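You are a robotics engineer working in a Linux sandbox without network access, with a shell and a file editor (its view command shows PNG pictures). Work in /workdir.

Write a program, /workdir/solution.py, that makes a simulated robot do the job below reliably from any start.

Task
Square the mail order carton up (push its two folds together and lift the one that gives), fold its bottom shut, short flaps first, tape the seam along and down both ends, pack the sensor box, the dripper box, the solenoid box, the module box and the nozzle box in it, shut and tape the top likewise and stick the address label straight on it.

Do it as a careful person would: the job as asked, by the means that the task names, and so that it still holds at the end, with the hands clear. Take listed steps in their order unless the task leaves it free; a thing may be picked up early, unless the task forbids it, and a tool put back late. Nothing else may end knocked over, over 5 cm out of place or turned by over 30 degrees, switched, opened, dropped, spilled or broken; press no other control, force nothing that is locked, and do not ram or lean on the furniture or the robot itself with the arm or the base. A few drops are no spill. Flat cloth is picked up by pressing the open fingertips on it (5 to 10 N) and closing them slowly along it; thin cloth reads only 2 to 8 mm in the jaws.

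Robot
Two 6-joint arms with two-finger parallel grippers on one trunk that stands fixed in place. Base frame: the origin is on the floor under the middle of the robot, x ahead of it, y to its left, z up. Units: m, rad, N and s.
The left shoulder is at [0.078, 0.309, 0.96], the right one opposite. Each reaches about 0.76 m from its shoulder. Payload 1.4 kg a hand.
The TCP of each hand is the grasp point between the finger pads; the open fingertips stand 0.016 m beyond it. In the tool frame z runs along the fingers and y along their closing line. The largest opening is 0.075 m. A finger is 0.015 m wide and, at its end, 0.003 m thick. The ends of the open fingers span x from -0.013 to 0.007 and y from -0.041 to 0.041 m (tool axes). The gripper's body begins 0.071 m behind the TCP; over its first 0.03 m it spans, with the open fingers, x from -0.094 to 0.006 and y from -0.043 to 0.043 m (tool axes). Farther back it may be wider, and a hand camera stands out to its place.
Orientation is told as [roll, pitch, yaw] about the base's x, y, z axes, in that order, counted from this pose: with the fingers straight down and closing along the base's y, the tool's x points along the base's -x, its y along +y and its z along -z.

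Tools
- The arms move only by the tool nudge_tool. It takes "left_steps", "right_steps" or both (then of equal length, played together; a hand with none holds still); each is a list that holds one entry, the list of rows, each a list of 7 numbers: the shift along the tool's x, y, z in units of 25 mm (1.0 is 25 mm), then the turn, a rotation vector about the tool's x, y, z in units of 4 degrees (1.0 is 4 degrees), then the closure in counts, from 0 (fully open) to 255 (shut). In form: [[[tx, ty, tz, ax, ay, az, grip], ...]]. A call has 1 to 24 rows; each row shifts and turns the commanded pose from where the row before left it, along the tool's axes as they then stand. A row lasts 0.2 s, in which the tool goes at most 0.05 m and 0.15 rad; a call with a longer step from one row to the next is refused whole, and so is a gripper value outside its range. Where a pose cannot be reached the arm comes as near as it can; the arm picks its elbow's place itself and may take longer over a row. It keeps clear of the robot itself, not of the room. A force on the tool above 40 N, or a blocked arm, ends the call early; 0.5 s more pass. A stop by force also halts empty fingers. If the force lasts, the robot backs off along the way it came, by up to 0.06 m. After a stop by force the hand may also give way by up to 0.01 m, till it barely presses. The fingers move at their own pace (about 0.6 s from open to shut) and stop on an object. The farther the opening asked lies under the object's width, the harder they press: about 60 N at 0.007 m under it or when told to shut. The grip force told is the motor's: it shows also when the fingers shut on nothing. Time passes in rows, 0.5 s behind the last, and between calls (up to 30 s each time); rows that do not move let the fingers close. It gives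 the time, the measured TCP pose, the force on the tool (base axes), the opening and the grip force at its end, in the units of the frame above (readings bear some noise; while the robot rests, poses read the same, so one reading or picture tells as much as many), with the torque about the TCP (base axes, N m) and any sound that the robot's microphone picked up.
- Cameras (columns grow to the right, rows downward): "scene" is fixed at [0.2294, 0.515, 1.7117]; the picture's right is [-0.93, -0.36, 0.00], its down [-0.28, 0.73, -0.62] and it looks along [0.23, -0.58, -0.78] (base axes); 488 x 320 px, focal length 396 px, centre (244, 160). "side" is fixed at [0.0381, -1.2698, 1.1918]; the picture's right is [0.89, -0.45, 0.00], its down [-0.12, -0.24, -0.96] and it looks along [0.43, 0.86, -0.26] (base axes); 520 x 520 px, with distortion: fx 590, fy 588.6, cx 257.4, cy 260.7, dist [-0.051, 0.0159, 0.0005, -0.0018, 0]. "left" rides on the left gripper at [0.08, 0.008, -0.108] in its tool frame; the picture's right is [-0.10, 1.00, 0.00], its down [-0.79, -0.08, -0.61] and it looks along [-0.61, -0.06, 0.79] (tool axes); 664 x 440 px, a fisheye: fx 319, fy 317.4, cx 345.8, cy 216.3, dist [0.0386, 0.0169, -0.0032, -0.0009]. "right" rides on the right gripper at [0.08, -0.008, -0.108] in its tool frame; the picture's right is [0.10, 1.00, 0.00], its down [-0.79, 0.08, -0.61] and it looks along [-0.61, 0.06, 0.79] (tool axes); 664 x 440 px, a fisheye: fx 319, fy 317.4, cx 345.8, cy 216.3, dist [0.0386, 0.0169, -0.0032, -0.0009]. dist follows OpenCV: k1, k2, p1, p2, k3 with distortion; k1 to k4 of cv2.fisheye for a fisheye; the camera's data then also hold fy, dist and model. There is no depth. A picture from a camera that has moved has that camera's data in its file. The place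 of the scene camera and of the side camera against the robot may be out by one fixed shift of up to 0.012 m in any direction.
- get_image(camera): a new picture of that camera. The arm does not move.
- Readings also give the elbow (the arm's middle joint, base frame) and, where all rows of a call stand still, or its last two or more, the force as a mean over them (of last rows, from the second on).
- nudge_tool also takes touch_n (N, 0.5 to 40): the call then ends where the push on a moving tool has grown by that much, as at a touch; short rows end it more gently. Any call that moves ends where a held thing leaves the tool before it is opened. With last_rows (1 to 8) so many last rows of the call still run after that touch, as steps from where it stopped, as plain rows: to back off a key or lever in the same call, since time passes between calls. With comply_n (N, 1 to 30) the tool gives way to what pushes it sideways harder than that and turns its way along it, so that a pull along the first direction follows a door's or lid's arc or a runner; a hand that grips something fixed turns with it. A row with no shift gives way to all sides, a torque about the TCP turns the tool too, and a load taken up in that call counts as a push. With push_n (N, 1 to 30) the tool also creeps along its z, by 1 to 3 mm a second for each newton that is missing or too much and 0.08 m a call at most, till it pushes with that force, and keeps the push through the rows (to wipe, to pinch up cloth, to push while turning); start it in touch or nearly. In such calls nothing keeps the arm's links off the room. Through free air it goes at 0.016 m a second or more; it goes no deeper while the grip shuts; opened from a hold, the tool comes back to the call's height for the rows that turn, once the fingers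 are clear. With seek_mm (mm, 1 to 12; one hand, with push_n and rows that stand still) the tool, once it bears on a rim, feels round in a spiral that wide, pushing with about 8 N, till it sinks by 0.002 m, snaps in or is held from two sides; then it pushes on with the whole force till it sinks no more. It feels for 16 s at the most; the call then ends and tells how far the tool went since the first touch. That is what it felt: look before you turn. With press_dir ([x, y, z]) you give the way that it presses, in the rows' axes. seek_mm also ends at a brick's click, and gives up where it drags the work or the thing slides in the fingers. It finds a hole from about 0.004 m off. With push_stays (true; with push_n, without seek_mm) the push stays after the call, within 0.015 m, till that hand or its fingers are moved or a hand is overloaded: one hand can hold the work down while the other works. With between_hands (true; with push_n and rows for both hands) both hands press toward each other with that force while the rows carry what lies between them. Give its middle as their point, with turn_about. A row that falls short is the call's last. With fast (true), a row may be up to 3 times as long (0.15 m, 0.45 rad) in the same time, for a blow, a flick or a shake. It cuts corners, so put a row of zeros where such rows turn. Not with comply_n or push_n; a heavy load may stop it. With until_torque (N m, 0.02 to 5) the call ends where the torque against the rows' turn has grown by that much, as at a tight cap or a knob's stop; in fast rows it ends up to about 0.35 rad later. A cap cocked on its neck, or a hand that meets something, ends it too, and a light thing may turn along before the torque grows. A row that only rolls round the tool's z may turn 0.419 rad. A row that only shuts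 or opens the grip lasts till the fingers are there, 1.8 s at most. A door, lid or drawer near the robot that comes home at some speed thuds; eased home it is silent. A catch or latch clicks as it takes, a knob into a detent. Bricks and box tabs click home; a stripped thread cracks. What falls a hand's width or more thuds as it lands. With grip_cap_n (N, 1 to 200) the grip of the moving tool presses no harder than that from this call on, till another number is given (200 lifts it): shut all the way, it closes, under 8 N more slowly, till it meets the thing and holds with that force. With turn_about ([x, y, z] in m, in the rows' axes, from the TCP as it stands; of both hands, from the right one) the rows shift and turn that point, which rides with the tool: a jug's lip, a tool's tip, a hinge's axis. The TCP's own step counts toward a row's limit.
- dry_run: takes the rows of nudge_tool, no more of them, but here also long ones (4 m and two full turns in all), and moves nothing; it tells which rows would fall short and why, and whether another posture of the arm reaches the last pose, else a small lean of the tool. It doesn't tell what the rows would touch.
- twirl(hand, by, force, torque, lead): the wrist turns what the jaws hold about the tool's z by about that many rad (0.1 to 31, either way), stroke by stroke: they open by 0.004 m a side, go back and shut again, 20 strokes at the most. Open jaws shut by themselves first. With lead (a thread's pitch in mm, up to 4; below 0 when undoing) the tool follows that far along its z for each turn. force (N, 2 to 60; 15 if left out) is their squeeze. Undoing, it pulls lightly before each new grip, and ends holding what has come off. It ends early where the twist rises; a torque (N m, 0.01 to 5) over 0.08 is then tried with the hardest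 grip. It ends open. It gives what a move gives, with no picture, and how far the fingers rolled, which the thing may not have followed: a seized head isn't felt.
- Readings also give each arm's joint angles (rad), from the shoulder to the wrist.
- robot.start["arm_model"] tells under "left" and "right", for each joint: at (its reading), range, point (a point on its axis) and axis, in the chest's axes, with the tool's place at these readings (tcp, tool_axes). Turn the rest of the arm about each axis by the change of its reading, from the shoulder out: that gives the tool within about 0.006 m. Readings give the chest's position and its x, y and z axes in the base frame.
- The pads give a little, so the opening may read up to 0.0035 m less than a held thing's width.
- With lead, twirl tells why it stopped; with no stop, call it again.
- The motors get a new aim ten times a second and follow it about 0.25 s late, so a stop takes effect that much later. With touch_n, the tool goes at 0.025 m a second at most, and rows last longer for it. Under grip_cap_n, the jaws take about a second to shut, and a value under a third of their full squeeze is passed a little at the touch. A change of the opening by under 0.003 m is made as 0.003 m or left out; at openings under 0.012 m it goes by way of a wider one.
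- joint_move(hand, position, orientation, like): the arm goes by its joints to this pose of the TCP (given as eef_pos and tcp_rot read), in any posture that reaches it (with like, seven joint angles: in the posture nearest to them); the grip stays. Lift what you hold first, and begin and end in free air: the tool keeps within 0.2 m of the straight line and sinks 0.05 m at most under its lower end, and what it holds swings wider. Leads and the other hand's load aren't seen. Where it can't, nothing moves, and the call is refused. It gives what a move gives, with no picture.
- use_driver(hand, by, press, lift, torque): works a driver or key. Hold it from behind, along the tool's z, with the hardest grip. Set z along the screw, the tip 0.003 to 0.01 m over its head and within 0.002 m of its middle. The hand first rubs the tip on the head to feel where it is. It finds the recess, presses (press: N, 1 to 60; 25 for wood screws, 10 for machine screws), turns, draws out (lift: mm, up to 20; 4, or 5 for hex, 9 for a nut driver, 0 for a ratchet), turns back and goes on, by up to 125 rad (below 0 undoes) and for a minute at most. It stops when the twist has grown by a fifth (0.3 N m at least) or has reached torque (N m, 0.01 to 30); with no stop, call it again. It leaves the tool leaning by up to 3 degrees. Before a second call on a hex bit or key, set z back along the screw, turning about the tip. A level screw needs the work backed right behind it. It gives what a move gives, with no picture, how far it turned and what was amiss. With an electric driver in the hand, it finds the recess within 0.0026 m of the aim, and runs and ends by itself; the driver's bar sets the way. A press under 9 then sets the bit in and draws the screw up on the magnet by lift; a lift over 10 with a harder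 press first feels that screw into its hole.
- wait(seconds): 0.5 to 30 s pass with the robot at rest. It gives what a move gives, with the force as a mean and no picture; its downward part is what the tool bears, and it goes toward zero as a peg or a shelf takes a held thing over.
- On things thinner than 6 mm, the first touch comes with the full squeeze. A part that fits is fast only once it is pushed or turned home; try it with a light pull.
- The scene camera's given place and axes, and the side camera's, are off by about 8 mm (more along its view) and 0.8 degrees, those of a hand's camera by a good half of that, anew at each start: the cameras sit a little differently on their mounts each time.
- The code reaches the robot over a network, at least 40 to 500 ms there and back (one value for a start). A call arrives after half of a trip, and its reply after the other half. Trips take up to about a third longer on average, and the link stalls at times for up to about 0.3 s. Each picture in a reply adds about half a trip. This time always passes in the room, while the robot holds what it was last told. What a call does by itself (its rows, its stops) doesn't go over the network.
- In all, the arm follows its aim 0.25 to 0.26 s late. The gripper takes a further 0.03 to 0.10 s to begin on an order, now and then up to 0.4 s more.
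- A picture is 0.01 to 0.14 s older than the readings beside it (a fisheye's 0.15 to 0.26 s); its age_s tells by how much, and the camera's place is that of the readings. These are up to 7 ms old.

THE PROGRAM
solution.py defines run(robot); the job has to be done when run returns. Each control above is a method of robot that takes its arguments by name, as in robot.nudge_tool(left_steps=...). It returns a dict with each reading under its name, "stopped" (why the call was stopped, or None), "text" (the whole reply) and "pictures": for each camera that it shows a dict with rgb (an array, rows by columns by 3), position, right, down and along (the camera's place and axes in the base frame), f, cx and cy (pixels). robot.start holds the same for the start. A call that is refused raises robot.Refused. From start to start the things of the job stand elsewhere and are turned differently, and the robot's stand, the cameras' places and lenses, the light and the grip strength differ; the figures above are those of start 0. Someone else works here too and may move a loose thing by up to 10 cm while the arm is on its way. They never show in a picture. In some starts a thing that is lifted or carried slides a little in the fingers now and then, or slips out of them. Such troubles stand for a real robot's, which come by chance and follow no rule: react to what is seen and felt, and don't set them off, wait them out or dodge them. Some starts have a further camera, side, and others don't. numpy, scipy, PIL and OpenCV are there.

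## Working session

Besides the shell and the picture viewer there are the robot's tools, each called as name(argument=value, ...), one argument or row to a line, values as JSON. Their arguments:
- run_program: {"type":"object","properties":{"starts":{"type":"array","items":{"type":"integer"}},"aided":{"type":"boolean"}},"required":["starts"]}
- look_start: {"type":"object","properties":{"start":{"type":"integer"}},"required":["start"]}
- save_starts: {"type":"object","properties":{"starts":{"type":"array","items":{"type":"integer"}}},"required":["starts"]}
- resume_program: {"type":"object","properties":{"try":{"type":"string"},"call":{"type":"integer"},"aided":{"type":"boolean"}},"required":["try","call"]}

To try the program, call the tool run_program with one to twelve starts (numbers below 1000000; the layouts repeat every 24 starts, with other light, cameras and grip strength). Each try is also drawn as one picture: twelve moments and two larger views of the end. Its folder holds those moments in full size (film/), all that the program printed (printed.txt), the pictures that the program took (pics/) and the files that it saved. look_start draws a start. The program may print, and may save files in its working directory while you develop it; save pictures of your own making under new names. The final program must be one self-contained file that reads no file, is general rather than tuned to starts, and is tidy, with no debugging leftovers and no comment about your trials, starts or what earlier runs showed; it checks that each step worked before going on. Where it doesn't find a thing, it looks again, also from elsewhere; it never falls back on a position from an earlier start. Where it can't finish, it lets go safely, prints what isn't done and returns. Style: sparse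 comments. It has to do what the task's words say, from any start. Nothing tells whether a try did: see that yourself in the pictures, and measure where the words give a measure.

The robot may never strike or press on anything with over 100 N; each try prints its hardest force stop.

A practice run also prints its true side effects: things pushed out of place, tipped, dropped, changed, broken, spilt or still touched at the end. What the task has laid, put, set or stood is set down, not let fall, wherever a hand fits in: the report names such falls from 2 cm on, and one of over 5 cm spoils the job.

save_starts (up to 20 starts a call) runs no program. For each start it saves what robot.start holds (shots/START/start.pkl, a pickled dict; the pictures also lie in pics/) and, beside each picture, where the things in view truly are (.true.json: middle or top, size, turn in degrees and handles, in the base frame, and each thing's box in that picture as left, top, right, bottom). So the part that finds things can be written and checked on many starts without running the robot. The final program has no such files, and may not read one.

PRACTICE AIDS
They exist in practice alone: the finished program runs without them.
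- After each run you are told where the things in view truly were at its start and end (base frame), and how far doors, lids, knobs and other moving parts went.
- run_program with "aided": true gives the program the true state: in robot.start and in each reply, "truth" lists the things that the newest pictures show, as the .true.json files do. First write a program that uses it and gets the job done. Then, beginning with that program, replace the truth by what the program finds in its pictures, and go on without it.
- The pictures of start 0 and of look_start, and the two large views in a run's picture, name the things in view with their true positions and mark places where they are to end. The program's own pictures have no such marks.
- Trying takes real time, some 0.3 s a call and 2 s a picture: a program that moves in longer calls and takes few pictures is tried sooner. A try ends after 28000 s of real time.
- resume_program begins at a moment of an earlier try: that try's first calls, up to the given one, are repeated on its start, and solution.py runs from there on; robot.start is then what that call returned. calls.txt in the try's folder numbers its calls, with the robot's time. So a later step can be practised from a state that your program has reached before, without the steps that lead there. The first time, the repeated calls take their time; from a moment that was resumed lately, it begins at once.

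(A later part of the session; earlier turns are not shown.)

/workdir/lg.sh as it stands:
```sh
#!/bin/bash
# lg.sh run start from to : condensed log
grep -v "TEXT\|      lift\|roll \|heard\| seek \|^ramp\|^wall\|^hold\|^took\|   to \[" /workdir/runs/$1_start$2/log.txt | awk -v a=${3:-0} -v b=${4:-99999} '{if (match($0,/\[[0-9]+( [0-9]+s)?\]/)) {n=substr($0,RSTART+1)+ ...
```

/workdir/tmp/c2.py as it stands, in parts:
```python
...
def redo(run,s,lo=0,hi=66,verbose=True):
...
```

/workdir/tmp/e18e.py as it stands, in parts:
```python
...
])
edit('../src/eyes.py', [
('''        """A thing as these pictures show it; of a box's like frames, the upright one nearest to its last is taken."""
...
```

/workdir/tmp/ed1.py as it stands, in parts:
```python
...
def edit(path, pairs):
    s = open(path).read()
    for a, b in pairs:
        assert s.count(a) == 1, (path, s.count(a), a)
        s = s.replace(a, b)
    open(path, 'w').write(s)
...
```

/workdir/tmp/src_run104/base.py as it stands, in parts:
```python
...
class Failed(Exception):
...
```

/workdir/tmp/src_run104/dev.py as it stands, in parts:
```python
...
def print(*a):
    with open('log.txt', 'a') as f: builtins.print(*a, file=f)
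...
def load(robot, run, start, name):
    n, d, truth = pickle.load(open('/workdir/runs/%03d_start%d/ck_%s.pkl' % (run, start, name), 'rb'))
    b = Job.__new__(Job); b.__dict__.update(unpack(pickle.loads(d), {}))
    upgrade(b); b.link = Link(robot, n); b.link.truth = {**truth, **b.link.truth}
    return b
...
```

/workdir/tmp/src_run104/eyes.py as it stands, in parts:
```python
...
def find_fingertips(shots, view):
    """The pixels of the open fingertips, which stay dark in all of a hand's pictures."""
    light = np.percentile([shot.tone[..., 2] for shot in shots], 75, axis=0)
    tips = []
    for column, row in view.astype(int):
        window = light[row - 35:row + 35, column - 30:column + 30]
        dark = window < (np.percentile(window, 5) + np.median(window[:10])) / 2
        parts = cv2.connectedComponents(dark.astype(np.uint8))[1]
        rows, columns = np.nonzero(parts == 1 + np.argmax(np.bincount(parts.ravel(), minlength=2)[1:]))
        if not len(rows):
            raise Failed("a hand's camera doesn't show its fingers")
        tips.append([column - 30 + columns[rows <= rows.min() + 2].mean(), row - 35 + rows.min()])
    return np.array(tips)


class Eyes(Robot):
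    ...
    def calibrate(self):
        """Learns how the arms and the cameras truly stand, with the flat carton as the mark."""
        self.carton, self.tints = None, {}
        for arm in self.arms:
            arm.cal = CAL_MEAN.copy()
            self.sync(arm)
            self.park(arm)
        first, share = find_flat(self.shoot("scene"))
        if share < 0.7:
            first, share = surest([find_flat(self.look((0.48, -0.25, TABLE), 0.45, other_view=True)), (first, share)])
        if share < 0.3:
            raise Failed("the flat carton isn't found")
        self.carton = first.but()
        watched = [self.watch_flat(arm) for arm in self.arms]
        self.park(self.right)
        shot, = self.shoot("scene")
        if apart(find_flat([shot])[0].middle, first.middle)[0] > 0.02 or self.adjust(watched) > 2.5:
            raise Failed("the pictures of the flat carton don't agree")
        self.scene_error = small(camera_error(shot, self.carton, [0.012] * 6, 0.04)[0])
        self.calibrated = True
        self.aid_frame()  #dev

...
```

View /workdir/tmp/o.png

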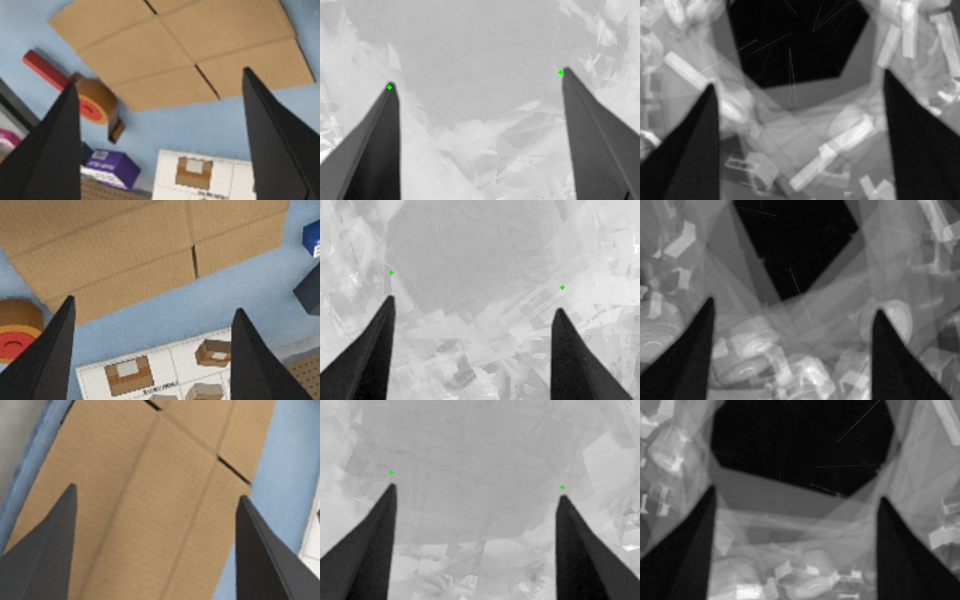

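```bash
cd /workdir && cat > tmp/c5.py <<'E'
import sys; sys.path.insert(0,'/workdir/tmp')
from vis import *
from builtins import print
S=pickle.load(open('/workdir/tmp/stacks.pkl','rb'))
def ff(light,view,up,down,side):
    tips=[]
    for column,row in view.astype(int):
        window=light[row-up:row+down,column-side:column+side]
        dark = window < (np.percentile(window, 5) + np.median(window[:10])) / 2
        parts = cv2.connectedComponents(dark.astype(np.uint8))[1]
        rows, columns = np.nonzero(parts == 1 + np.argmax(np.bincount(parts.ravel(), minlength=2)[1:]))
        tips.append([column - side + columns[rows <= rows.min() + 2].mean(), row - up + rows.min()])
    return np.array(tips)
D=[];O=[]
for k,(t,rgb,nom) in S.items():
    light=np.percentile(t[...,2].astype(float),75,axis=0); v=nom-[190,100]
    a=ff(light,v,35,35,30); b=ff(light,v,55,85,55); c=ff(light,b,35,35,30)
    O.append(c-v)
    if np.abs(a-c).max()>1.5 or np.abs(b-c).max()>3: print(k,(a-v).ravel().round(),(b-v).ravel().round(),(c-v).ravel().round())
O=np.array(O); print(O.mean(0).round(1),O.std(0).round(1),np.abs(O).max(0).round(1))
E
python3 tmp/c5.py
```

```text
(107, 138, 'right') [ 29.  -5. -23. -35.] [-1. 22. -3. 21.] [-1. 22. -3. 21.]
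[[ 0.2  0.7]
 [-0.1  0.7]] [[7.3 6.2]
 [7.  6. ]] [[21.8 22.2]
 [19.6 20.8]]
```

```bash
cd /workdir/tmp && cat > e22a.py <<'E'
from ed1 import *
edit('../src/eyes.py',[('''    tips = []
    for column, row in view.astype(int):
        window = light[row - 35:row + 35, column - 30:column + 30]
        dark = window < (np.percentile(window, 5) + np.median(window[:10])) / 2
        parts = cv2.connectedComponents(dark.astype(np.uint8))[1]
        rows, columns = np.nonzero(parts == 1 + np.argmax(np.bincount(parts.ravel(), minlength=2)[1:]))
        if not len(rows):
            raise Failed("a hand's camera doesn't show its fingers")
        tips.append([column - 30 + columns[rows <= rows.min() + 2].mean(), row - 35 + rows.min()])
    return np.array(tips)
''','''
    def tip_near(pixel, side, up, down):
        column, row = pixel.astype(int)
        window = light[row - up:row + down, column - side:column + side]
        dark = window < (np.percentile(window, 5) + np.median(window[:10])) / 2
        parts = cv2.connectedComponents(dark.astype(np.uint8))[1]
        rows, columns = np.nonzero(parts == 1 + np.argmax(np.bincount(parts.ravel(), minlength=2)[1:]))
        if not len(rows) or rows.min() == 0:
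            raise Failed("a hand's camera doesn't show its fingers")
        return np.array([column - side + columns[rows <= rows.min() + 2].mean(), row - up + rows.min()])

    return np.array([tip_near(tip_near(pixel, 55, 55, 85), 30, 35, 35) for pixel in view])
''')])
E
python3 e22a.py; cd ..; ./mk.sh exp24.py; cat tmp/col.py | head -8; cat > tmp/c6.py <<'E'
import sys; sys.path.insert(0,'/workdir/tmp')
from c2 import *
S=pickle.load(open('/workdir/tmp/stacks.pkl','rb'))
ks=sorted({k[:2] for k in S if k[0]>=91})
for k in ks[int(sys.argv[1])::2]:
    try: redo(*k,0,75,False)
    except Exception as e: print(k,e)
E
(python3 tmp/c6.py 0 > tmp/a.txt & python3 tmp/c6.py 1 > tmp/b.txt; wait); cat tmp/a.txt tmp/b.txt | sort -k4 -n | awk 'NR<3||NR>40' | tr -d "'"
```

```text
import pickle,json,sys
sys.path.insert(0,'/workdir')
from solution import *
def truth(s):
    T={}
    for cam in ('scene','side','left','right'):
        for t in json.load(open(f'shots/{s}/pics/000_{cam}.true.json'))['things']: T[t['name'].replace('mail order ','')]=t
    return T
104 129 rms 0.60 carton [ 0.505 -0.167] [(1.8, 0.5, 0.7), (3.2, 0.5, 0.5)]
98 54 rms 0.62 carton [ 0.468 -0.131] [(1.7, 0.5, 0.9), (1.6, 0.5, 0.3)]
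101 72 rms 0.76 carton [ 0.523 -0.195] [(1.7, 0.9, 1.0), (1.9, 0.5, 0.5)]
101 79 rms 0.76 carton [ 0.403 -0.112] [(3.2, 0.6, 0.8), (1.8, 0.6, 0.5)]
104 128 rms 0.76 carton [ 0.361 -0.135] [(1.8, 0.9, 0.4), (1.7, 0.6, 0.7)]
91 34 rms 0.76 carton [ 0.524 -0.218] [(2.8, 0.7, 1.2), (3.7, 0.6, 0.7)]
98 62 rms 0.77 carton [ 0.531 -0.194] [(2.6, 0.7, 0.7), (2.9, 0.5, 0.3)]
103 97 rms 0.78 carton [ 0.476 -0.205] [(3.9, 0.8, 0.9), (2.6, 0.6, 0.5)]
104 125 rms 0.78 carton [ 0.522 -0.203] [(1.6, 0.8, 1.8), (2.3, 0.7, 1.2)]
103 106 rms 0.79 carton [ 0.524 -0.219] [(2.0, 0.8, 1.0), (1.6, 0.6, 1.0)]
104 132 rms 0.79 carton [ 0.483 -0.062] [(2.2, 0.6, 0.5), (2.1, 0.6, 0.4)]
98 70 rms 0.79 carton [ 0.495 -0.267] [(2.2, 0.8, 1.6), (2.1, 0.5, 1.0)]
104 122 rms 0.80 carton [ 0.501 -0.169] [(2.1, 0.9, 1.1), (1.4, 0.5, 0.5)]
104 137 rms 0.80 carton [ 0.47  -0.197] [(2.3, 0.6, 0.4), (2.0, 0.6, 0.4)]
91 31 rms 0.80 carton [ 0.4   -0.114] [(4.2, 0.5, 0.5), (1.7, 0.7, 0.4)]
91 46 rms 0.80 carton [ 0.497 -0.266] [(3.0, 0.9, 0.3), (1.7, 0.6, 0.4)]
98 52 rms 0.80 carton [ 0.466 -0.242] [(2.3, 1.0, 1.4), (3.6, 0.6, 0.8)]
103 90 rms 0.81 carton [ 0.473 -0.146] [(2.2, 0.8, 1.6), (3.1, 0.5, 1.0)]
103 93 rms 0.81 carton [ 0.503 -0.221] [(2.2, 0.9, 0.8), (1.8, 0.7, 1.2)]
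101 75 rms 0.82 carton [ 0.528 -0.252] [(1.8, 1.0, 1.1), (1.4, 0.7, 0.9)]
91 27 rms 0.82 carton [ 0.529 -0.254] [(2.4, 0.9, 0.8), (1.8, 0.6, 0.4)]
103 95 rms 0.83 carton [ 0.368 -0.186] [(3.5, 0.9, 1.8), (1.8, 0.5, 0.6)]
104 134 rms 0.84 carton [ 0.531 -0.193] [(2.5, 0.8, 1.1), (4.1, 0.7, 1.0)]
104 123 rms 0.85 carton [ 0.529 -0.253] [(2.1, 0.9, 1.5), (1.7, 0.6, 1.0)]
103 111 rms 0.87 carton [ 0.493 -0.151] [(1.8, 0.9, 0.8), (2.4, 0.7, 0.7)]
101 89 rms 0.88 carton [ 0.47  -0.195] [(2.5, 0.8, 0.7), (2.6, 0.6, 1.2)]
91 43 rms 0.88 carton [ 0.413 -0.223] [(3.9, 0.9, 0.3), (3.8, 0.7, 0.9)]
98 49 rms 0.89 carton [ 0.477 -0.204] [(4.2, 1.0, 0.9), (2.4, 0.7, 1.0)]
98 69 rms 0.89 carton [ 0.505 -0.221] [(2.9, 1.1, 1.3), (3.4, 0.5, 0.6)]
107 142 rms 0.92 carton [ 0.494 -0.268] [(2.9, 1.1, 1.7), (1.7, 0.7, 0.8)]
91 25 rms 0.93 carton [ 0.478 -0.204] [(3.5, 1.0, 0.6), (1.5, 0.5, 0.9)]
104 124 rms 0.96 carton [ 0.468 -0.239] [(3.7, 1.0, 0.4), (3.2, 0.6, 0.4)]
107 138 rms 0.97 carton [ 0.472 -0.146] [(1.4, 0.9, 1.1), (3.4, 0.7, 0.2)]
101 77 rms 1.00 carton [ 0.522 -0.202] [(3.0, 0.9, 0.6), (4.1, 0.7, 0.6)]
```

```bash
cd /workdir && ./lg.sh 107 140 495 600 | head -60; sed -n 260,345p src/job.py
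```

```text
 [497] see 0.93 up0 0.469 -0.132 yaw -37 sh 90 fl [90 90 90 90]
tape contrasts [0.2 0.19 0.17 0.62 0.6 0.55 0.61 0.6 0.6 0.61 0.59 0.58 0.53 0.54 0.51 0.57]
[507 984s] == slide the carton round
 tight sliding the carton left -0.03 -0.01
 [513] confirm 0.72 up0 0.468 -0.133 yaw -35 sh 88 fl [90 90 90 90]
 [527] see 0.92 up0 0.539 -0.098 yaw 0 sh 90 fl [90 90 90 90]
[527 1021s] == slide the carton round
 [532] confirm 0.90 up0 0.539 -0.100 yaw 0 sh 89 fl [90 90 90 90]
 [544] see 0.90 up0 0.537 -0.096 yaw 1 sh 90 fl [90 90 90 90]
[544 1045s] == slide the carton round
 [549] confirm 0.83 up0 0.538 -0.097 yaw 1 sh 88 fl [90 90 90 90]
 [560] see 0.91 up0 0.536 -0.097 yaw 0 sh 90 fl [90 90 90 90]
[560 1067s] == slide the carton round
 [565] confirm 0.85 up0 0.537 -0.098 yaw 1 sh 88 fl [90 90 90 90]
 [577] see 0.92 up0 0.534 -0.098 yaw -0 sh 90 fl [90 90 90 90]
[577 1091s] == slide the carton round
 [582] confirm 0.89 up0 0.534 -0.099 yaw 1 sh 89 fl [90 90 90 90]
 [596] see 0.92 up0 0.533 -0.096 yaw 0 sh 90 fl [90 90 90 90]
[596 1117s] == slide the carton round
    def stand_up(self, end, place):
        """Raises this end of the lying carton by its uppermost flap; if no hand can, slides the carton round first."""
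        M, wall = self.carton.middle, np.argmax(self.carton.plates()[0][:4, 2, 3])
        heading = math.atan2(*((1 - 2 * end) * M[1::-1, 0]))
        start, turn = pose(M[:3, 3], rz(heading)), wrap(place[2] + math.pi / 2 * (1 - wall % 2) - heading, math.pi)
        score, arm, way = self.carry_way([4 + 4 * end + wall], [self.tumble(start, turn + more * D2R, place[:2]) for more in (0, -25, 25, -50, 50, -90, 90)])
        if score > 0:
            return self.carry(arm, way, 0.1)
        off, flaps = wrap(heading - LYING[2] - 0.5) + 0.5, range(4 + 4 * self.taped + wall, 12, 4)
        if abs(off) < 0.9 or not self.slide(on_table((*M[:2, 3], heading)), (*LYING[:2], heading - np.clip(off, -1.5, 1.5)), flaps):
            self.herd(on_table((*M[:2, 3], LYING[2] + wrap(off, math.pi))), LYING)

    def tip_way(self, arm, tips, normals, states, touched, partner, what, broadside=np.zeros(3)):
        """Poses of the shut fingertips that push along the normals at these points, as the carton goes through states."""
        heading, lean, roll = grid(np.arange(-75, 76, 15), np.arange(0, 81, 10), np.arange(-105, 106, 15)) * D2R
        A = aimed(arm.heading(tips[0]) + heading, lean, roll)
        table, *rest = self.fixed()
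        cost = 1 - normals @ A[:, :, 2].T + np.abs(broadside @ A[:, :, 0].T)
        return self.thread(arm, tip_pose(np.array(tips)[:, None], A), [rest + s.boxes(without=touched) for s in states],
                           [[table] + [s.boxes()[k] for k in touched] for s in states], 0, partner, cost, what)

    def flap_way(self, arm, wall, states, offs, partner, along):
        end = self.carton.upper
        k = 4 + 4 * end + wall
        normals = np.array([s.plates()[0][k, :3, 2] for s in states])
        tips = [s.on_flap(end, wall, 0.07, along, off) for s, off in zip(states, offs)]
        return self.tip_way(arm, tips, normals, states, (k,), partner, "folding a flap"), normals

    def by_side(self, walls):
        return dict(zip(self.arms, sorted(walls, key=lambda i: -self.carton.plates()[0][i, 1, 3])))

    def crease_way(self, wall, holder=None):
        """The hand and its poses that pinch an upright flap and turn it about its crease as far as there is room."""
        c, end = self.carton, self.carton.upper
        k, out = 4 + 4 * end + wall, (2 * end - 1) * EX
        along, lean, flip = grid(np.arange(-0.09, 0.091, 0.018) * (0.65 if wall % 2 else 1), np.arange(-70, 71, 10) * D2R, (1, -1))
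        grasps = pose((FLAP / 2 - 0.014) * out + np.outer(along, EY), frame(rz(lean) @ -out, y=flip[:, None] * EZ))
        angles = np.r_[c.flaps[end, wall], np.arange(15, 76, 10) * D2R]
        angles = angles[(angles == angles[0]) | (angles > angles[0] + 5 * D2R)]
        frames = np.array([c.folded(end, (wall,), a).plates()[0][k] for a in angles])
        ways = np.concatenate([frames[:1] @ pose(0.045 * out), frames]) @ grasps[:, None]
        avoid = self.fixed() + c.boxes(without=(k,))
        best = -np.inf, None
        for arm in self.arms if holder is None else [self.other(holder)]:
            q, margin = arm.solve(ways)
            room = np.c_[self.clearance(arm, q[:, :2], self.everything(), gap=0.05, partner=holder is not None),
                         self.clearance(arm, q[:, 2:], avoid, gap=0.0, partner=holder is not None)]
            score = np.minimum.accumulate(np.minimum(np.minimum(margin / 0.15, room / 0.012), 1), 1)[:, 1:]
            worth = 2 * score - 2 * (score < 0.3) + angles / ((25 if wall % 2 else 12) * D2R) - (3 * np.abs(along) + 0.2 * np.abs(lean))[:, None]
            i, j = np.unravel_index(np.argmax(worth - 9 * (angles < 40 * D2R)), worth.shape)
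            if worth[i, j] > best[0]:
                best = worth[i, j], score[i, j], arm, ways[i, :j + 2], angles[:j + 1]
        return best[1:]

    def break_crease(self, wall, holder=None):
        """Pinches a flap and bends it inward, pressing down so that the carton stays put."""
        score, arm, way, angles = self.crease_way(wall, holder)
        print('crease', wall, arm.hand, score.round(2), angles[-1] / D2R)  #dev
        if score < -0.2:
            raise Failed("no hand can bend a flap")
        if holder is None:
            self.clear_of(arm, way)
        self.reach(arm, way[0], 0.05)
        self.refine(arm, within=0.004)
        if holder is None:
            self.confirm(arm)
        self.follow({arm: way[1]}, 0.08)
        self.pinch(arm, 200)
        arm.push = -6.0 * EZ
        self.follow({arm: way[2:]}, 0.07)
        self.link.wait(seconds=5)
        arm.push = None
        rest = 0.68 * (angles[-1] - 12 * D2R)
        k = np.searchsorted(angles, rest)
        last = between(way[k], way[k + 1], (rest - angles[k - 1]) / (angles[k] - angles[k - 1]))
        self.follow({arm: [*way[:k:-1], last]}, 0.1)
        self.jaws({arm: 0.03})
        arm.release()
        self.follow({arm: last @ inv(way[1]) @ way[0]}, 0.1)
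        self.carton.flaps[self.carton.upper, wall] = rest
        if holder is None:
            self.see_carton()

    def press_flaps(self, walls, lasts, force, aside=0.0):
        """Presses two facing flaps in together, the left one first in lasts; gives the hands' ways back."""
        c, end, walls = self.carton, self.carton.upper, self.by_side(walls)
```

```bash
cd /workdir && sed -i 's/self.adjust(watched) > 2.5/self.adjust(watched) > 1.6/' src/eyes.py && sed -n 345,480p src/job.py
```

```text
        c, end, walls = self.carton, self.carton.upper, self.by_side(walls)
        first = c.flaps[end, list(walls.values())].min()
        steps = np.linspace(first, max(lasts), max(2, round((max(lasts) - first) / (18 * D2R)) + 1))
        angles = np.minimum(np.r_[first, steps][:, None], lasts)
        states = [c.folded(end, walls.values(), a) for a in angles]
        ways, normals, partner = {}, {}, None
        for arm, wall in walls.items():
            along = -aside * (arm is self.right) * np.sign(c.plates()[0][wall, 0, 1])
            ways[arm], normals[arm] = self.flap_way(arm, wall, states, np.r_[0.025, 0 * steps], partner, along)
            partner = arm.solve(ways[arm])[0]
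        self.reach_both({arm: way[0] for arm, way in ways.items()}, 0)
        self.refine(*self.arms, within=0.003)
        self.confirm(*self.arms)
        for k in range(1, len(angles)):
            for arm in self.arms:
                arm.push = normals[arm][k] * force * min(k / 3, 1)
            self.follow({arm: ways[arm][k] for arm in self.arms}, 0.07, hold=0)
        self.link.wait(seconds=6)
        self.carton = states[-1]
        self.aid_note('held')  #dev
        return {arm: ways[arm][angles[:, i] > 0.45 * lasts[i]][::-1] for i, arm in enumerate(self.arms)}

    def let_go(self, ways):
        for arm in ways:
            arm.push = None
        self.follow({arm: [*way, pose(0.03 * EZ) @ way[-1]] for arm, way in ways.items()}, 0.1)

    def shut_short_flaps(self):
        """Bends the bottom's short flaps in so far that they stay level."""
        self.let_go(self.press_flaps((1, 3), np.full(2, 132 * D2R), 5))
        self.carton.flaps[0, [1, 3]] = 85 * D2R
        self.see_carton()

    def latch_short_flaps(self):
        """Bends the top's near short flap in till it stays level, and holds the one over the boxes down till a long flap catches it."""
        L, R = self.arms
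        ways = self.press_flaps((1, 3), np.array([135, 86]) * D2R, 5, 0.02)
        self.let_go({L: ways[L]})
        self.carton.flaps[1, self.by_side((1, 3))[L]] = 85 * D2R
        self.see_carton(L)
        self.break_crease(self.by_side((0, 2))[L], R)
        self.let_go({R: ways[R]})
        self.see_carton()

    def shut_long_flaps(self):
        self.let_go(self.press_flaps((0, 2), np.full(2, 88 * D2R), 6.5))
        self.carton.flaps[self.carton.upper] = np.array([53, 88, 53, 88]) * D2R
        self.long_flaps_shut = True
        self.see_carton()

    def reach_both(self, goals, gap=None):
        """Brings both hands to their poses, first the one whose place isn't taken by the other."""
        order = sorted(goals, key=lambda arm: -self.clearance(arm, arm.solve(goals[arm])[0], ()))
        self.clear_of(order[0], goals[order[0]][None])
        for arm in order:
            self.reach(arm, goals[arm], gap[arm] if isinstance(gap, dict) else gap)

    def foot_frame(self):
        """Frame on the table under the standing carton's middle, x along the seam and away from the robot."""
        S = self.seam_frame()
        return pose([*S[:2, 3], TABLE], S[:3, :3] @ rz(math.pi))

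    def carton_place(self):
        F = self.foot_frame()
        return np.r_[F[:2, 3], math.atan2(F[1, 0], F[0, 0])]

    def wall_way(self, arm, frames, high, offs, what):
        """Tool poses that keep both open fingertips on the wall at the arm's side, as the carton goes through frames."""
        inward, about, lean = grid((1, -1), np.arange(-40, 41, 10) * D2R, np.arange(15, 76, 5) * D2R)
        normal = -arm.side * EY
        A = frame(normal * np.cos(lean)[:, None] - ry(about)[..., 2] * np.sin(lean)[:, None], x=inward[:, None] * normal)
        shape = self.carton.but(T=inv(frames[0]) @ self.carton.T)
        walls = shape.plates()[0][:4]
        wall = walls[np.argmin(walls[:, :3, 3] @ normal)]
        far = (high * EZ - wall[:3, 3]) @ wall[:3, 2] / (normal @ wall[:3, 2]) + CARD / 2
        local = tip_pose(high * EZ - np.outer(far + np.array(offs), normal), A[:, None])
        hull = np.vstack([PALM, FINGER[2:]])
        room = (box_distance(hull[:, :3] @ np.swapaxes(A, 1, 2) + local[:, np.argmin(offs), None, :3, 3], shape.boxes()) - hull[:, 3]).min(-1)
        cost = 20.0 * (room < 0.003) + 1.0 * (inward > 0) + 0.5 * np.abs(about) + 0.3 * lean
        options = frames @ local
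        k = self.choose(arm, options, self.fixed(), (), 0.075, False, cost, what)
        print('wall', arm.hand, inward[k], about[k] / D2R, lean[k] / D2R, room[k])  #dev
        return options[k]

    def herd(self, start, target):
        """Slides the carton between the fingertips of both hands, so that a frame under its middle comes to a place (x, y, yaw)."""
        goal = on_table(target)
        frames = np.array([between(start, goal, t) for t in (0, 0, 0, 0.33, 0.67, 1, 1)])
        high = 0.11 if self.carton.stands and not self.carton.upper else 0.065
        ways = {arm: self.wall_way(arm, frames, high, (0.04, 0.01, 0, 0, 0, 0, 0.03), "sliding the carton") for arm in self.arms}
        self.reach_both({arm: way[0] for arm, way in ways.items()}, 0.075)
        self.confirm(*self.arms)
        self.follow({arm: way[1] for arm, way in ways.items()}, 0.08)
        self.refine(*self.arms, within=0.003)
        for k in range(2, 6):
            for arm in self.arms:
                arm.push = -min(2.5 * k - 2.5, 5) * arm.side * frames[k, :3, 1]
            self.follow({arm: way[k] for arm, way in ways.items()}, 0.05, hold=0)
        for arm in self.arms:
            arm.push = None
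        self.follow({arm: way[6] for arm, way in ways.items()}, 0.06)
        self.carton.moved(goal @ inv(start))
        self.see_carton()

    def lay_down(self):
        """Tips the standing carton over onto the right hand, which stops its foot and then lets it down."""
        L, R, c, F = self.left, self.right, self.carton, self.foot_frame()
        foot = F @ pose([0, -WIDE / 2 - CARD, 0])
        tilts = foot @ pose(np.zeros(3), rx(np.array([0, 0, 0, 11, 24, 36, 48]) * D2R))
        tips = [apply(T, [0, WIDE + 2 * CARD + off, high]) for T, off, high in
                zip(tilts, (0.04, 0.01, 0, 0, 0, 0, 0), (0.14, 0.14, 0.14, 0.145, 0.15, 0.152, 0.154))]
        states = [c.but(T=T @ inv(foot) @ c.T) for T in tilts]
        push = self.tip_way(L, tips, -tilts[:, :3, 1], states, range(12), None, "tipping the carton")
        tips = apply(foot, [[0, -y, z] for y, z in ((0.04, 0.04), (0.005, 0.016), (0.05, 0.016), (0.12, 0.014), (0.2, 0.01), (0.23, 0.02))])
        heading, lean, roll = grid(np.arange(-50, 11, 5), np.arange(40, 71, 5), np.arange(-120, 121, 15)) * D2R
        A = aimed(heading + math.pi / 2, lean, roll)
        hull = A @ FINGER_HULL.T
        ramp = np.arctan2(hull[:, 2], -hull[:, 1]).max(-1)
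        table, *rest = self.fixed()
        stop = self.thread(R, tip_pose(tips[:, None], F[:3, :3] @ A), [rest] * 6, [[table]] * 6, 0, None, 3 * ramp, "letting the carton down")
        hull = F[:3, :3].T @ stop[:, :3, :3] @ FINGER_HULL.T; print('ramp', np.arctan2(hull[:, 2], -hull[:, 1]).max(-1) / D2R)  #dev
        self.reach_both({L: push[0], R: stop[0]}, 0)
        self.confirm(L, R)
        self.follow({L: push[1], R: stop[1]}, 0.06)
        self.refine(L, R, within=0.003)
        self.follow({L: push[2:5]}, 0.05)
        self.follow({R: stop[2]}, 0.06)
        self.follow({L: push[5:]}, 0.04)
        self.follow({R: stop[3]}, 0.06)
        self.follow({R: stop[4:]}, 0.05)
        c.moved(foot @ pose(np.zeros(3), rx(math.pi / 2)) @ inv(foot))
        self.see_carton()

    def gun_ways(self, gun, grasp):
        T = gun @ grasp
        return np.stack([pose(0.02 * EZ) @ T @ pose([0, 0, -0.05]), T, pose(0.04 * EZ) @ T], -3)
```

```bash
cd /workdir && sed -n 1040,1212p src/job.py
```

```text
        self.follow({R: poses[2:4]}, 0.04)
        self.follow({L: way[6]}, 0.04, grips={L: 0.014})
        L.release()
        self.follow({L: way[7:]}, 0.04)
        self.brace(R.solve(poses[3:])[0], 12)
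        self.follow({R: poses[4:]}, 0.05)
        self.lift_off(R)
        self.lift_off(L)
        self.see_carton()
        spot = self.label_spot()
        shares = [label_share(shot, spot) for shot in self.look(spot[:3, 3], 0.36)]
        print('label on carton', np.round(shares, 2))  #dev
        self.label_laid = self.labelled = max(shares) > 0.3
        if not self.labelled:
            raise Failed("the label doesn't show on the carton")

    def clear_of(self, arm, way):
        """Parks the other hand if it is in this one's way."""
        if self.clearance(arm, arm.solve(np.array(way))[0], ()).min() < 0.05:
            self.park(self.other(arm))

    def approach(self, arm, way, gap=None, within=0.003):
        self.clear_of(arm, way)
        self.reach(arm, way[0], gap)
        self.refine(arm, within=within)

    def back_off(self, arm):
        """Draws a hand a little away from what it touches."""
        arm.push, arm.point, arm.goal = None, TIP * EZ, arm.T
        if arm.holds == "carton" or arm.holds == "label" and self.label_laid:
            self.jaws({arm: 0.03}, grip_cap_n=200)
            arm.release()
        elif arm.holds in (*BOXES, "gun"):
            self.jaws({arm: 0})
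            if arm.gap < 0.008:
                self.doubtful.add(arm.holds)
                arm.release()
        elif not arm.holds and arm.grip > 250 and arm.gap > 0.008:
            self.jaws({arm: 0.075})
        if self.clearance(arm, arm.q, self.everything()) < 0.012:
            ways = unit(grid((-1, 0, 1), (-1, 0, 1), (0.01, 1, 3)).T - 0.5 * arm.T[:3, 2])
            options = pose(ways[:, None] * np.array([0.015, 0.03, 0.05])[:, None]) @ arm.T
            q, margin = arm.solve(options)
            room = np.minimum(self.clearance(arm, q, self.everything()), 0.03)
            self.follow({arm: options[np.argmax(room.sum(1) + 0.3 * np.minimum(margin.min(1), 0))]}, 0.06)
        if not arm.synced:
            self.sync(arm)

    def track_down(self, name):
        """Finds a thing anew; a box that is nowhere on the table may have slipped into the carton."""
        try:
            self.seek(name)
        except Failed:
            if not (name in BOXES and self.carton.stands and self.carton.upper and self.shows_inside(name)):
                raise
            self.packed.add(name)

    def recover(self):
        """Takes the hands off the work, and finds the carton and whatever else may have moved anew."""
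        for arm in self.arms:
            self.back_off(arm)
        if not self.unknown:
            for arm in self.arms:
                if arm.holds not in (None, "gun"):
                    self.park(arm)
            self.see_carton()
            shots = self.shoot("scene")
            for name in ("gun", "feeder", *BOXES):
                if name in (*self.packed, self.left.holds, self.right.holds) or not (name in self.doubtful or self.is_gone(shots, name)):
                    continue
                if name != "feeder" or not (self.label_laid or self.left.holds):
                    self.track_down(name)
        self.unsure = False

    def stands_at(self, place, slack=1):
        return np.all(np.abs(self.carton_place() - place) < np.multiply(slack, [0.013, 0.013, 0.08]))

    def opening_step(self):
        c = self.carton
        if not self.cleared:
            return "make room", self.clear_work_zone
        if c.shear < 20 * D2R and (place := self.flat_plan()) is not None:
            return "slide the flat carton into reach", self.place_flat, place
        if not c.stands and c.shear < 70 * D2R:
            return "square the carton up", self.square
        return "stand the carton up", self.stand_up, 0, (0.455, -0.12, -62 * D2R)

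    def closing_step(self, end):
        flaps, name = self.carton.flaps[end] / D2R, ("bottom", "top")[end]
        place = TAPING if end or flaps[1::2].min() > 78 or flaps[::2].max() > 15 else SHORT_FLAPS
        if self.long_flaps_shut and flaps[::2].min() > 38:
            return ("tape the " + name, self.tape) if self.can_tape() else ("slide the carton round", self.herd, self.foot_frame(), TAPING)
        if not self.stands_at(place, 1 + 2 * (flaps.max() > 15 and (end or place is SHORT_FLAPS))) and flaps[::2].max() < 15:
            return "slide the carton to close the " + name, self.slide_carton, place
        if flaps[::2].max() < 15 and flaps[1::2].min() < 78:
            for wall in (1, 3):
                if flaps[wall] < 15:
                    return "bend a short %s flap" % name, self.break_crease, wall
            return "fold the short %s flaps" % name, (self.shut_short_flaps, self.latch_short_flaps)[end]
        for wall in (0, 2):
            if flaps[wall] < 15:
                return "bend a long %s flap" % name, self.break_crease, wall
        return "fold the long %s flaps" % name, self.shut_long_flaps

    def next_step(self):
        """What is to be done now, going by the state of things: words, a method and its arguments."""
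        c = self.carton
        if self.unsure:
            return "look things over", self.recover
        for arm in self.arms:
            if arm.holds == "gun":
                return "lay the tape gun down", self.put_gun, self.gun_spot
            if arm.holds in BOXES:
                return "set the %s box down" % arm.holds, self.set_down, arm
        if self.given_up:
            return None if self.gun_home or self.gun_spot is None else ("put the tape gun back", self.return_gun)
        if not self.calibrated:
            return "find the flat carton", self.calibrate
        if self.unknown:
            return "find the things on the table", self.survey
        for name in SLOTS:
            P, half = self.things[name]
            if name not in self.packed and P[2, 3] > TABLE + half[::2].min() + 0.004:
                return "lay the %s box flat" % name, self.restage, name
        if self.taped < 2 and not self.gun_is_ready():
            return "turn the tape gun round", self.stage_gun
        if self.taped == 0:
            return self.closing_step(0) if c.stands else self.opening_step()
        if self.taped == 1:
            if not c.stands:
                return "stand the carton on its bottom", self.stand_up, 1, PACKING
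            if not c.upper:
                return ("tip the carton over", self.lay_down) if self.stands_at(TIPPING, (3.4, 2, 2)) else ("slide the carton round", self.herd, self.foot_frame(), TIPPING)
            for name in SLOTS:
                if name not in self.packed:
                    if not self.stands_at(PACKING, 1 + bool(self.packed)):
                        return "slide the carton to pack it", self.slide_carton, PACKING
                    return "pack the %s box" % name, self.pack_box, name
            return self.closing_step(1)
        if not self.gun_home:
            return "put the tape gun back", self.return_gun
        if not self.labelled:
            return ("stick the label on", self.stick_label) if self.left.holds or self.label_laid else ("take the label", self.take_label)
        return None

    def attempt(self, words, method, *arguments):
        self.aid_step(words)  #dev
        try:
            method(*arguments)
        except (Failed, ValueError, self.link.Refused) as error:
            print("Couldn't %s: %s" % (words, error))
            if not isinstance(error, Failed): import traceback; print(traceback.format_exc())  #dev
            self.unsure = True

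    def work(self):
        tries = collections.Counter()
        while step := self.next_step():
            tries[step[0]] += 1
            if tries[step[0]] <= (4 if self.unsure else 10):
                self.attempt(*step)
                tries["look things over"] *= self.unsure
            elif self.given_up:
                break
            else:
                print("Gave up trying to", step[0])
                self.given_up, self.unsure, tries = True, False, collections.Counter()
        for arm in self.arms:
            self.attempt("draw back", self.back_off, arm)
            self.attempt("draw back", self.park, arm)
        left = [*["shutting and taping the bottom"] * (self.taped < 1), *("packing the %s box" % name for name in SLOTS if name not in self.packed),
                *["shutting and taping the top"] * (self.taped < 2), *["the label"] * (not self.labelled),
                *["putting the tape gun back"] * (self.gun_spot is not None and not self.gun_home)]
        print("Not done: " + ", ".join(left) if left else "The carton is packed, taped and labelled.")
```

```bash
cd /workdir && ./lg.sh 107 141 420 460 | head -30; ./lg.sh 107 141 640 760 | head -60; cat runs/107_start141/calls.txt | sed -n 662,690p | cut -c1-200
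```

```text
 [427] see 0.85 up0 0.468 -0.142 yaw -37 sh 88 fl [54 88 53 87]
[427 903s] == tape the bottom
 [435] gun 1.06 [ 0.402 -0.698]
gun gap 0.022
stopped: stopped in row 6 (right hand): the held thing left the tool; the commanded pose is now the measured one [] [('right', array([-1.11, 0.97, -0.55, -0.5 , -0.12, 1.
Couldn't tape the bottom: a move was stopped
[440 933s] == look things over
 [447] see 0.90 up0 0.468 -0.142 yaw -37 sh 88 fl [53 88 54 89]
 [451] gun 1.03 [ 0.399 -0.698]
[451 955s] == tape the bottom
 [459] gun 0.74 [ 0.399 -0.701]
gun gap 0.022
[645 1398s] == pack the dripper box
pack dripper 0.95 tilt 35.0 [-0.011 0. 0.005]
 [650] dripper 1.05 [0.417 0.251]
 [656] confirm 0.90 up1 0.422 -0.026 yaw -42 sh 88 fl [90 90 90 90] [1 1 0 1]
 l err mm [-0. -1. 5.] deg [-0. -0. -0.] F [ 0.6 -0.3 2.3] gap 0.0472
 r err mm [0. 5. 0.] deg [-0. -0. -0.] F [ 1.6 -4.2 2.6] gap 0.0
[663 1434s] == pack the solenoid box
pack solenoid 1.0 tilt 50.0 [0.011 0. 0.006]
 [668] solenoid 0.90 [0.341 0.35 ]
 [674] confirm 0.84 up1 0.401 -0.065 yaw -45 sh 89 fl [90 90 90 90] [0 1 0 1]
Couldn't pack the solenoid box: the carton isn't where it was
[674 1456s] == look things over
 [679] see 0.00 up1 0.412 -0.075 yaw -44 sh 88 fl [90 90 90 90] [138 135 141 132]
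 [682] see 0.00 up1 0.411 -0.074 yaw -44 sh 88 fl [90 90 90 90] [ 99 108 111 108]
 [685] see 0.00 up1 0.411 -0.074 yaw -44 sh 88 fl [90 90 90 90] [132 135 141 129]
 [688] see 0.00 up1 0.411 -0.074 yaw -44 sh 88 fl [90 90 90 90] [129 126 132 129]
Couldn't look things over: the carton isn't found
[688 1484s] == look things over
 [692] see 0.00 up1 0.412 -0.075 yaw -44 sh 88 fl [90 90 90 90] [117 117 117 120]
 [695] see 0.00 up1 0.401 -0.065 yaw -45 sh 89 fl [90 90 90 90] [129 129 132 129]
 [698] see 0.00 up1 0.407 -0.071 yaw -46 sh 89 fl [90 90 90 90] [132 138 117 129]
 [702] see 0.00 up1 0.402 -0.063 yaw -45 sh 89 fl [90 90 90 90] [ -9 138 141 -21]
Couldn't look things over: the carton isn't found
[702 1513s] == look things over
 [706] see 0.00 up1 0.411 -0.074 yaw -43 sh 88 fl [90 90 90 90] [102 114 114 111]
 [709] see 0.00 up1 0.411 -0.074 yaw -44 sh 88 fl [90 90 90 90] [132 135 141 129]
 [712] see 0.00 up1 0.401 -0.065 yaw -45 sh 89 fl [90 90 90 90] [135 135 141 138]
 [715] see 0.00 up1 0.411 -0.074 yaw -44 sh 88 fl [90 90 90 90] [129 126 132 129]
Couldn't look things over: the carton isn't found
[715 1538s] == look things over
 [719] see 0.00 up1 0.412 -0.075 yaw -44 sh 88 fl [90 90 90 90] [117 117 117 120]
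 [722] see 0.00 up1 0.411 -0.074 yaw -44 sh 88 fl [90 90 90 90] [129 126 132 129]
 [725] see 0.00 up1 0.412 -0.074 yaw -44 sh 88 fl [90 90 90 90] [129 126 132 129]
 [728] see 0.00 up1 0.401 -0.064 yaw -45 sh 89 fl [90 90 90 90] [ -3 138 141 -21]
Couldn't look things over: the carton isn't found
Gave up trying to look things over
[728 1563s] == set the solenoid box down
stopped: stopped in row 14 (left hand): the force on the tool passed its limit at 49 N (the readings are from after the stop); the commanded pose is now the measured one 
Couldn't set the solenoid box down: a move was stopped
[731 1573s] == look things over
 [736] see 0.00 up1 0.411 -0.074 yaw -44 sh 88 fl [90 90 90 90] [102 114 114 111]
 [739] see 0.00 up1 0.402 -0.066 yaw -45 sh 89 fl [90 90 90 90] [135 135 141 138]
 [742] see 0.00 up1 0.413 -0.076 yaw -44 sh 88 fl [90 90 90 90] [132 135 141 129]
 [745] see 0.00 up1 0.404 -0.068 yaw -45 sh 89 fl [90 90 90 90] [135 135 141 138]
Couldn't look things over: the carton isn't found
[745 1598s] == look things over
 [749] see 0.00 up1 0.410 -0.074 yaw -44 sh 88 fl [90 90 90 90] [ 99 108 111 108]
 [752] see 0.00 up1 0.401 -0.065 yaw -45 sh 89 fl [90 90 90 90] [135 135 141 138]
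 [755] see 0.00 up1 0.408 -0.063 yaw -42 sh 89 fl [90 90 90 90] [117 114 138 117]
 [758] see 0.00 up1 0.409 -0.073 yaw -44 sh 88 fl [90 90 90 90] [117 117 117 120]
Couldn't look things over: the carton isn't found
[758 1620s] == look things over
662 1430.4 s nudge_tool
663 1434.3 s nudge_tool
664 1439.4 s nudge_tool
665 1440.7 s nudge_tool
666 1442.1 s nudge_tool
667 1442.4 s get_image
668 1443.0 s get_image
669 1445.5 s nudge_tool
670 1448.8 s nudge_tool
671 1451.0 s nudge_tool
672 1455.8 s nudge_tool
673 1456.3 s get_image
674 1456.8 s get_image
675 1458.4 s nudge_tool
676 1464.0 s nudge_tool
677 1468.9 s nudge_tool
678 1469.3 s get_image
679 1469.9 s get_image
680 1474.0 s nudge_tool
681 1474.4 s get_image
682 1474.9 s get_image
683 1479.0 s nudge_tool
684 1479.4 s get_image
685 1480.1 s get_image
686 1484.0 s nudge_tool
687 1484.4 s get_image
688 1485.1 s get_image
689 1488.8 s nudge_tool
690 1490.3 s nudge_tool
```

```bash
cd /workdir && sed -n 760,960p src/job.py
```

```text
    def rate_grasps(self, arm, name, T, carton=None):
        """Scores tool poses at which the open hand comes down on a box."""
        table, *rest = self.fixed((name,))
        ways = pose([[0, 0, 0], [0, 0, 0.04]]) @ T.reshape(-1, 1, 4, 4)
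        score = self.rate(arm, ways, rest + (carton or self.carton).boxes(), [table], 0.075, False, keep=2500)
        return score.reshape(T.shape[:-2])

    def take_box(self, arm, name, P, grasp):
        T = P @ grasp
        self.approach(arm, [pose(0.045 * EZ) @ T, T], 0.075)
        T = self.glance(arm, name) @ T
        self.follow({arm: [pose(0.04 * EZ) @ T, T]}, 0.06)
        self.jaws({arm: 0}, grip_cap_n=14)
        print('took', name, arm.gap, arm.force)  #dev
        if arm.gap < 0.02:
            self.doubtful.add(name)
            raise Failed("the fingers have missed the %s box" % name)
        arm.holds, arm.held, self.grasp = name, self.box_balls(name, grasp), grasp
        self.follow({arm: pose(0.045 * EZ) @ T}, 0.08)

    def slot_grasps(self, name, carton):
        """The grasps with which the left hand can set a box into its slot, and what each costs."""
        G, cost = self.box_grasps(name)
        F, T = floor_frame(carton), self.slot(name, carton) @ G
        gap = 2 * self.things[name][1][1] + 0.006
        score = self.rate(self.left, np.stack([over_slot(F, T), T], 1), end_walls(F), (), gap, False) - 9 * (np.abs(G[:, 1, 1]) < 0.5)
        keep = score > min(0.5, score.max() - 0.15)
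        return G[keep], cost[keep] - score[keep]

    def slot(self, name, carton):
        along, row, under = SPARE_SLOT if name == self.in_spare_slot else SLOTS[name]
        below = 0 if under in (None, self.in_spare_slot) else 2 * self.things[under][1][2]
        return floor_frame(carton) @ pose([along, row, below + self.things[name][1][2]])

    def free_spots(self, name):
        """Places on the table for a box, and what each is worth: most where it is out of the way and ready to be packed.

        A box that stands on end is set on an edge, from where it lies down.
        """
        L, half = self.left, self.things[name][1]
        tips, more = ((-0.8, 0.8), 0.02) if half[2] > half[0] else ((0,), 0)
        x, y, twist, tip = grid(np.arange(self.edge + 0.045 + more, 0.68, 0.025), np.arange(-0.1, self.rims[1] - 0.04 - more, 0.025), (-0.5, 0, 0.5), tips)
        A = rz(np.arctan2(y - L.base[1], x - L.base[0]) + twist) @ ry(tip)
        spots = pose(np.c_[x, y, TABLE + np.abs(A[:, 2]) @ half], A)
        rim = grid((-1, 0, 1), (-1, 0, 1), (0,)).T * half @ np.swapaxes(spots[:, :3, :3], 1, 2) + spots[:, None, :3, 3]
        room = box_distance(rim, self.everything((name, "table"))).min(-1) - more
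        aside = box_distance(rim, self.work_zone()).min(-1) > 0.02
        keep = (room > 0.022) & (norm(spots[:, :3, 3] - self.things[name][0][:3, 3]) > 0.02)
        if not keep.any():
            raise Failed("there is no free spot for the %s box" % name)
        spots, packing = spots[keep], standing(PACKING)
        G, cost = self.slot_grasps(name, packing)
        ready = self.rate_grasps(L, name, spots[:, None] @ G[np.argsort(cost)[:4]], packing).max(1)
        worth = np.maximum(ready, -1) + (2 * aside + 8 * np.minimum(room, 0.045) + 0.5 * y)[keep]
        worth -= 8 * np.maximum(norm(spots[:, :2, 3] - L.base[:2]) - 0.55, 0)
        return np.vstack([spots, spots @ pose(np.zeros(3), rz(math.pi))]), np.tile(worth, 2)

    def restage(self, name):
        """Moves a box to a better spot."""
        P = self.things[name][0]
        spots, worth = self.free_spots(name)
        G, cost = self.box_grasps(name)
        plans = []
        for arm in self.arms:
            picks = self.rate_grasps(arm, name, P @ G)
            some = np.argsort(cost - 2 * picks)[:20]
            best = np.argsort(30 * np.maximum(norm(spots[:, :2, 3] - arm.base[:2]) - 0.62, 0) - worth)[:120]
            score = np.minimum(self.rate_grasps(arm, name, spots[best, None] @ G[some]), picks[some])
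            total = score + (2 * picks - cost)[some] + worth[best, None] - 9 * (score < 0.2)
            i, j = np.unravel_index(total.argmax(), total.shape)
            plans.append((total[i, j], score[i, j], arm, G[some[j]]))
        _, score, arm, grasp = max(plans, key=lambda plan: plan[0])
        print('restage', name, arm.hand, score.round(2), 'at', grasp[:3, 3], 'tilt', (math.acos(-grasp[2, 2]) / D2R) // 1)  #dev
        if score < 0.2 and (lane := self.box_lane(name)).any():
            self.drag_box(name, lane)
        elif score > -0.2:
            self.take_box(arm, name, P, grasp)
            self.set_down(arm)

    def box_lane(self, name):
        """Shifts that lead a box over free table to where a hand can take it better."""
        P, half = self.things[name]
        far, heading = grid(np.arange(5) * 0.03, np.arange(16) * math.pi / 8)
        lanes = np.linspace(0, far[:, None] * rz(heading)[..., 0], 6, axis=1)
        foot = lanes[:, :, None] + apply(P, grid((-1, 0, 1), (-1, 0, 1), (-1,)).T * half)
        room = np.minimum(box_distance(foot, self.everything((name, "table"))), np.minimum(foot[..., 0] - self.edge, self.rims[1] - foot[..., 1])).min(-1)
        lanes = lanes[room.min(1) > min(room[0, 0], 0.008) - 0.002]
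        T = P @ self.box_grasps(name)[0]
        score = np.array([max(self.rate_grasps(arm, name, pose(end) @ T).max() for arm in self.arms) for end in lanes[:, -1]])
        k = np.argmax(np.minimum(score, 0.8) - 3 * norm(lanes[:, -1]))
        print('lane', name, P[:2, 3], lanes[k, -1], score[0].round(2), '->', score[k].round(2))  #dev
        return lanes[k]

    def drag_box(self, name, lane):
        """Draws a box along with a fingertip on its top."""
        P, half = self.things[name]
        top = apply(P, half * EZ)
        arm = min(self.arms, key=lambda arm: norm(arm.base - top))
        heading, lean, roll = grid(np.arange(-40, 41, 10), np.arange(10, 81, 5), np.arange(-90, 91, 30)) * D2R
        options = tip_pose(top + np.vstack([0.04 * EZ, lane]), aimed(arm.heading(top) + heading, lean, roll)[:, None])
        way = options[self.choose(arm, options, self.everything((name,)), (), 0, False, 0.3 * lean, "dragging a box")]
        self.approach(arm, way, 0)
        way = self.glance(arm, name) @ way
        self.follow({arm: way[1]}, 0.04)
        arm.push = -5 * EZ
        self.settle(arm)
        arm.push = 1.5 * unit(lane[-1]) - 5 * EZ
        self.follow({arm: way[2:]}, 0.03)
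        self.things[name] = pose(lane[-1]) @ self.things[name][0], half
        self.lift_off(arm)
        self.seek(name)

    def set_down(self, arm):
        name, grasp = arm.holds, self.grasp
        spots, worth = self.free_spots(name)
        score = self.rate_grasps(arm, name, spots @ grasp)
        spot = spots[np.argmax(score + worth - 9 * (score < 0) + 9 * np.minimum(score, 0))]
        print('   to', spot[:2, 3])  #dev
        self.approach(arm, [pose(0.04 * EZ) @ spot @ grasp, spot @ grasp], within=0.004)
        self.aid_note('carry', arm)  #dev
        self.follow({arm: pose(-0.002 * EZ) @ spot @ grasp}, 0.05)
        self.jaws({arm: 0.075})
        arm.release()
        self.things[name] = spot, self.things[name][1]
        self.follow({arm: pose(0.05 * EZ) @ arm.goal}, 0.1)
        self.seek(name, self.shoot(arm, "scene"))

    def packing_grasp(self, name, carton):
        """The best grasp that takes a box from where it lies to its slot, and its score."""
        G, cost = self.slot_grasps(name, carton)
        score = self.rate_grasps(self.left, name, self.things[name][0] @ np.stack([G, pose(np.zeros(3), rz(math.pi)) @ G]), carton)
        turned, k = np.unravel_index(np.argmax(2 * score - cost), score.shape)
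        return self.things[name][0] @ pose(np.zeros(3), rz(turned * math.pi)), G[k], score[turned, k]

    def in_the_way(self, name):
        P, half = self.things[name]
        near = box_distance(apply(P, grid((-1, 0, 1), (-1, 0, 1), (0,)).T * half), self.work_zone()).min() < 0.005
        return near or self.packing_grasp(name, standing(PACKING))[2] < 0.3

    def work_zone(self):
        half = np.array([LONG / 2 + 0.015, WIDE / 2 + 0.015, 0.1])
        zone = [(on_table(place), half) for place in (SHORT_FLAPS, TAPING, TIPPING, PACKING)]
        return zone + [(self.carton.T, np.array([HIGH_LONG + FLAP, LONG / 2 + 0.025, 0.1]))] * bool(self.carton.shear < 0.5)

    def clear_work_zone(self):
        """Moves the boxes that are in the way, or that couldn't be taken later, to spots beside the work."""
        for _ in range(4):
            for name in sorted(SLOTS, key=lambda name: -self.things[name][0][1, 3]):
                if self.in_the_way(name):
                    self.restage(name)
        self.cleared = True

    def slot_way(self, name, grasp):
        """Tool poses from above the open carton down to a box's slot, with the hand's camera inside the near flap."""
        L, F, T = self.left, floor_frame(self.carton), self.slot(name, self.carton) @ grasp
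        last = over_slot(F, T)
        heights = np.linspace(0.238, last[2, 3] - FLOOR, 9)
        rows = (inv(F) @ T)[1, 3] * np.clip((0.203 - heights) / 0.09, 0, 1)
        s, lean = grid(np.arange(-0.03, 0.081, 0.005), np.arange(15, 61, 5) * D2R)
        options = F @ np.array([pose(np.c_[s, 0 * s + y, 0 * s + z], aimed(0, lean)) for y, z in zip(rows, heights)])
        options[-1] = last
        held, L.held = L.held, self.box_balls(name, grasp)
        try:
            way = self.thread(L, options, [end_walls(F)] * 9, [()] * 9, 2 * self.things[name][1][1], what="reaching into the carton")
        finally:
            L.held = held
        return np.concatenate([way, [T]])

    def pack_box(self, name):
        L = self.left
        P, grasp, score = self.packing_grasp(name, self.carton)
        print('pack', name, score.round(2), 'tilt', (math.acos(-grasp[2, 2]) / D2R) // 1, grasp[:3, 3])  #dev
        if score < 0:
            return self.restage(name)
        way = self.slot_way(name, grasp)
        self.take_box(L, name, P, grasp)
        self.clear_of(L, way)
        self.reach(L, way[0])
        self.confirm(L)
        self.follow({L: way[1:-1]}, 0.08)
        self.refine(L, within=0.002)
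        self.aid_note('carry', L)  #dev
        self.follow({L: pose(-0.002 * EZ) @ way[-1]}, 0.04)
        errs(self)  #dev
        if (L.T - way[-1])[2, 3] > 0.016:
            self.in_spare_slot = self.in_spare_slot or name
            self.follow({L: way[-2::-1]}, 0.1)
            raise Failed("the %s box doesn't go down into its place" % name)
        self.jaws({L: L.gap + 0.009})
        L.release()
        self.packed.add(name)
        self.follow({L: way[-2::-1]}, 0.1)
        self.aid_note('packed', L)  #dev

    def label_spot(self):
        """Where the label's middle goes: on the right half of the top, its long side along the seam."""
        return self.foot_frame() @ pose([0, -0.04, 2 * HIGH_LONG + 1.5 * CARD])

    def label_way(self, spot, grasp):
        """Tool poses that touch the label's far edge down, lay it flat from there and draw away."""
        steps = ((0.076, 0.1, 25), (0.076, 0.07, 25), (0.077, 0.056, 25), (0.089, 0.038, 25), (0.096, 0.02, 25), (0.098, 0.009, 27),
```

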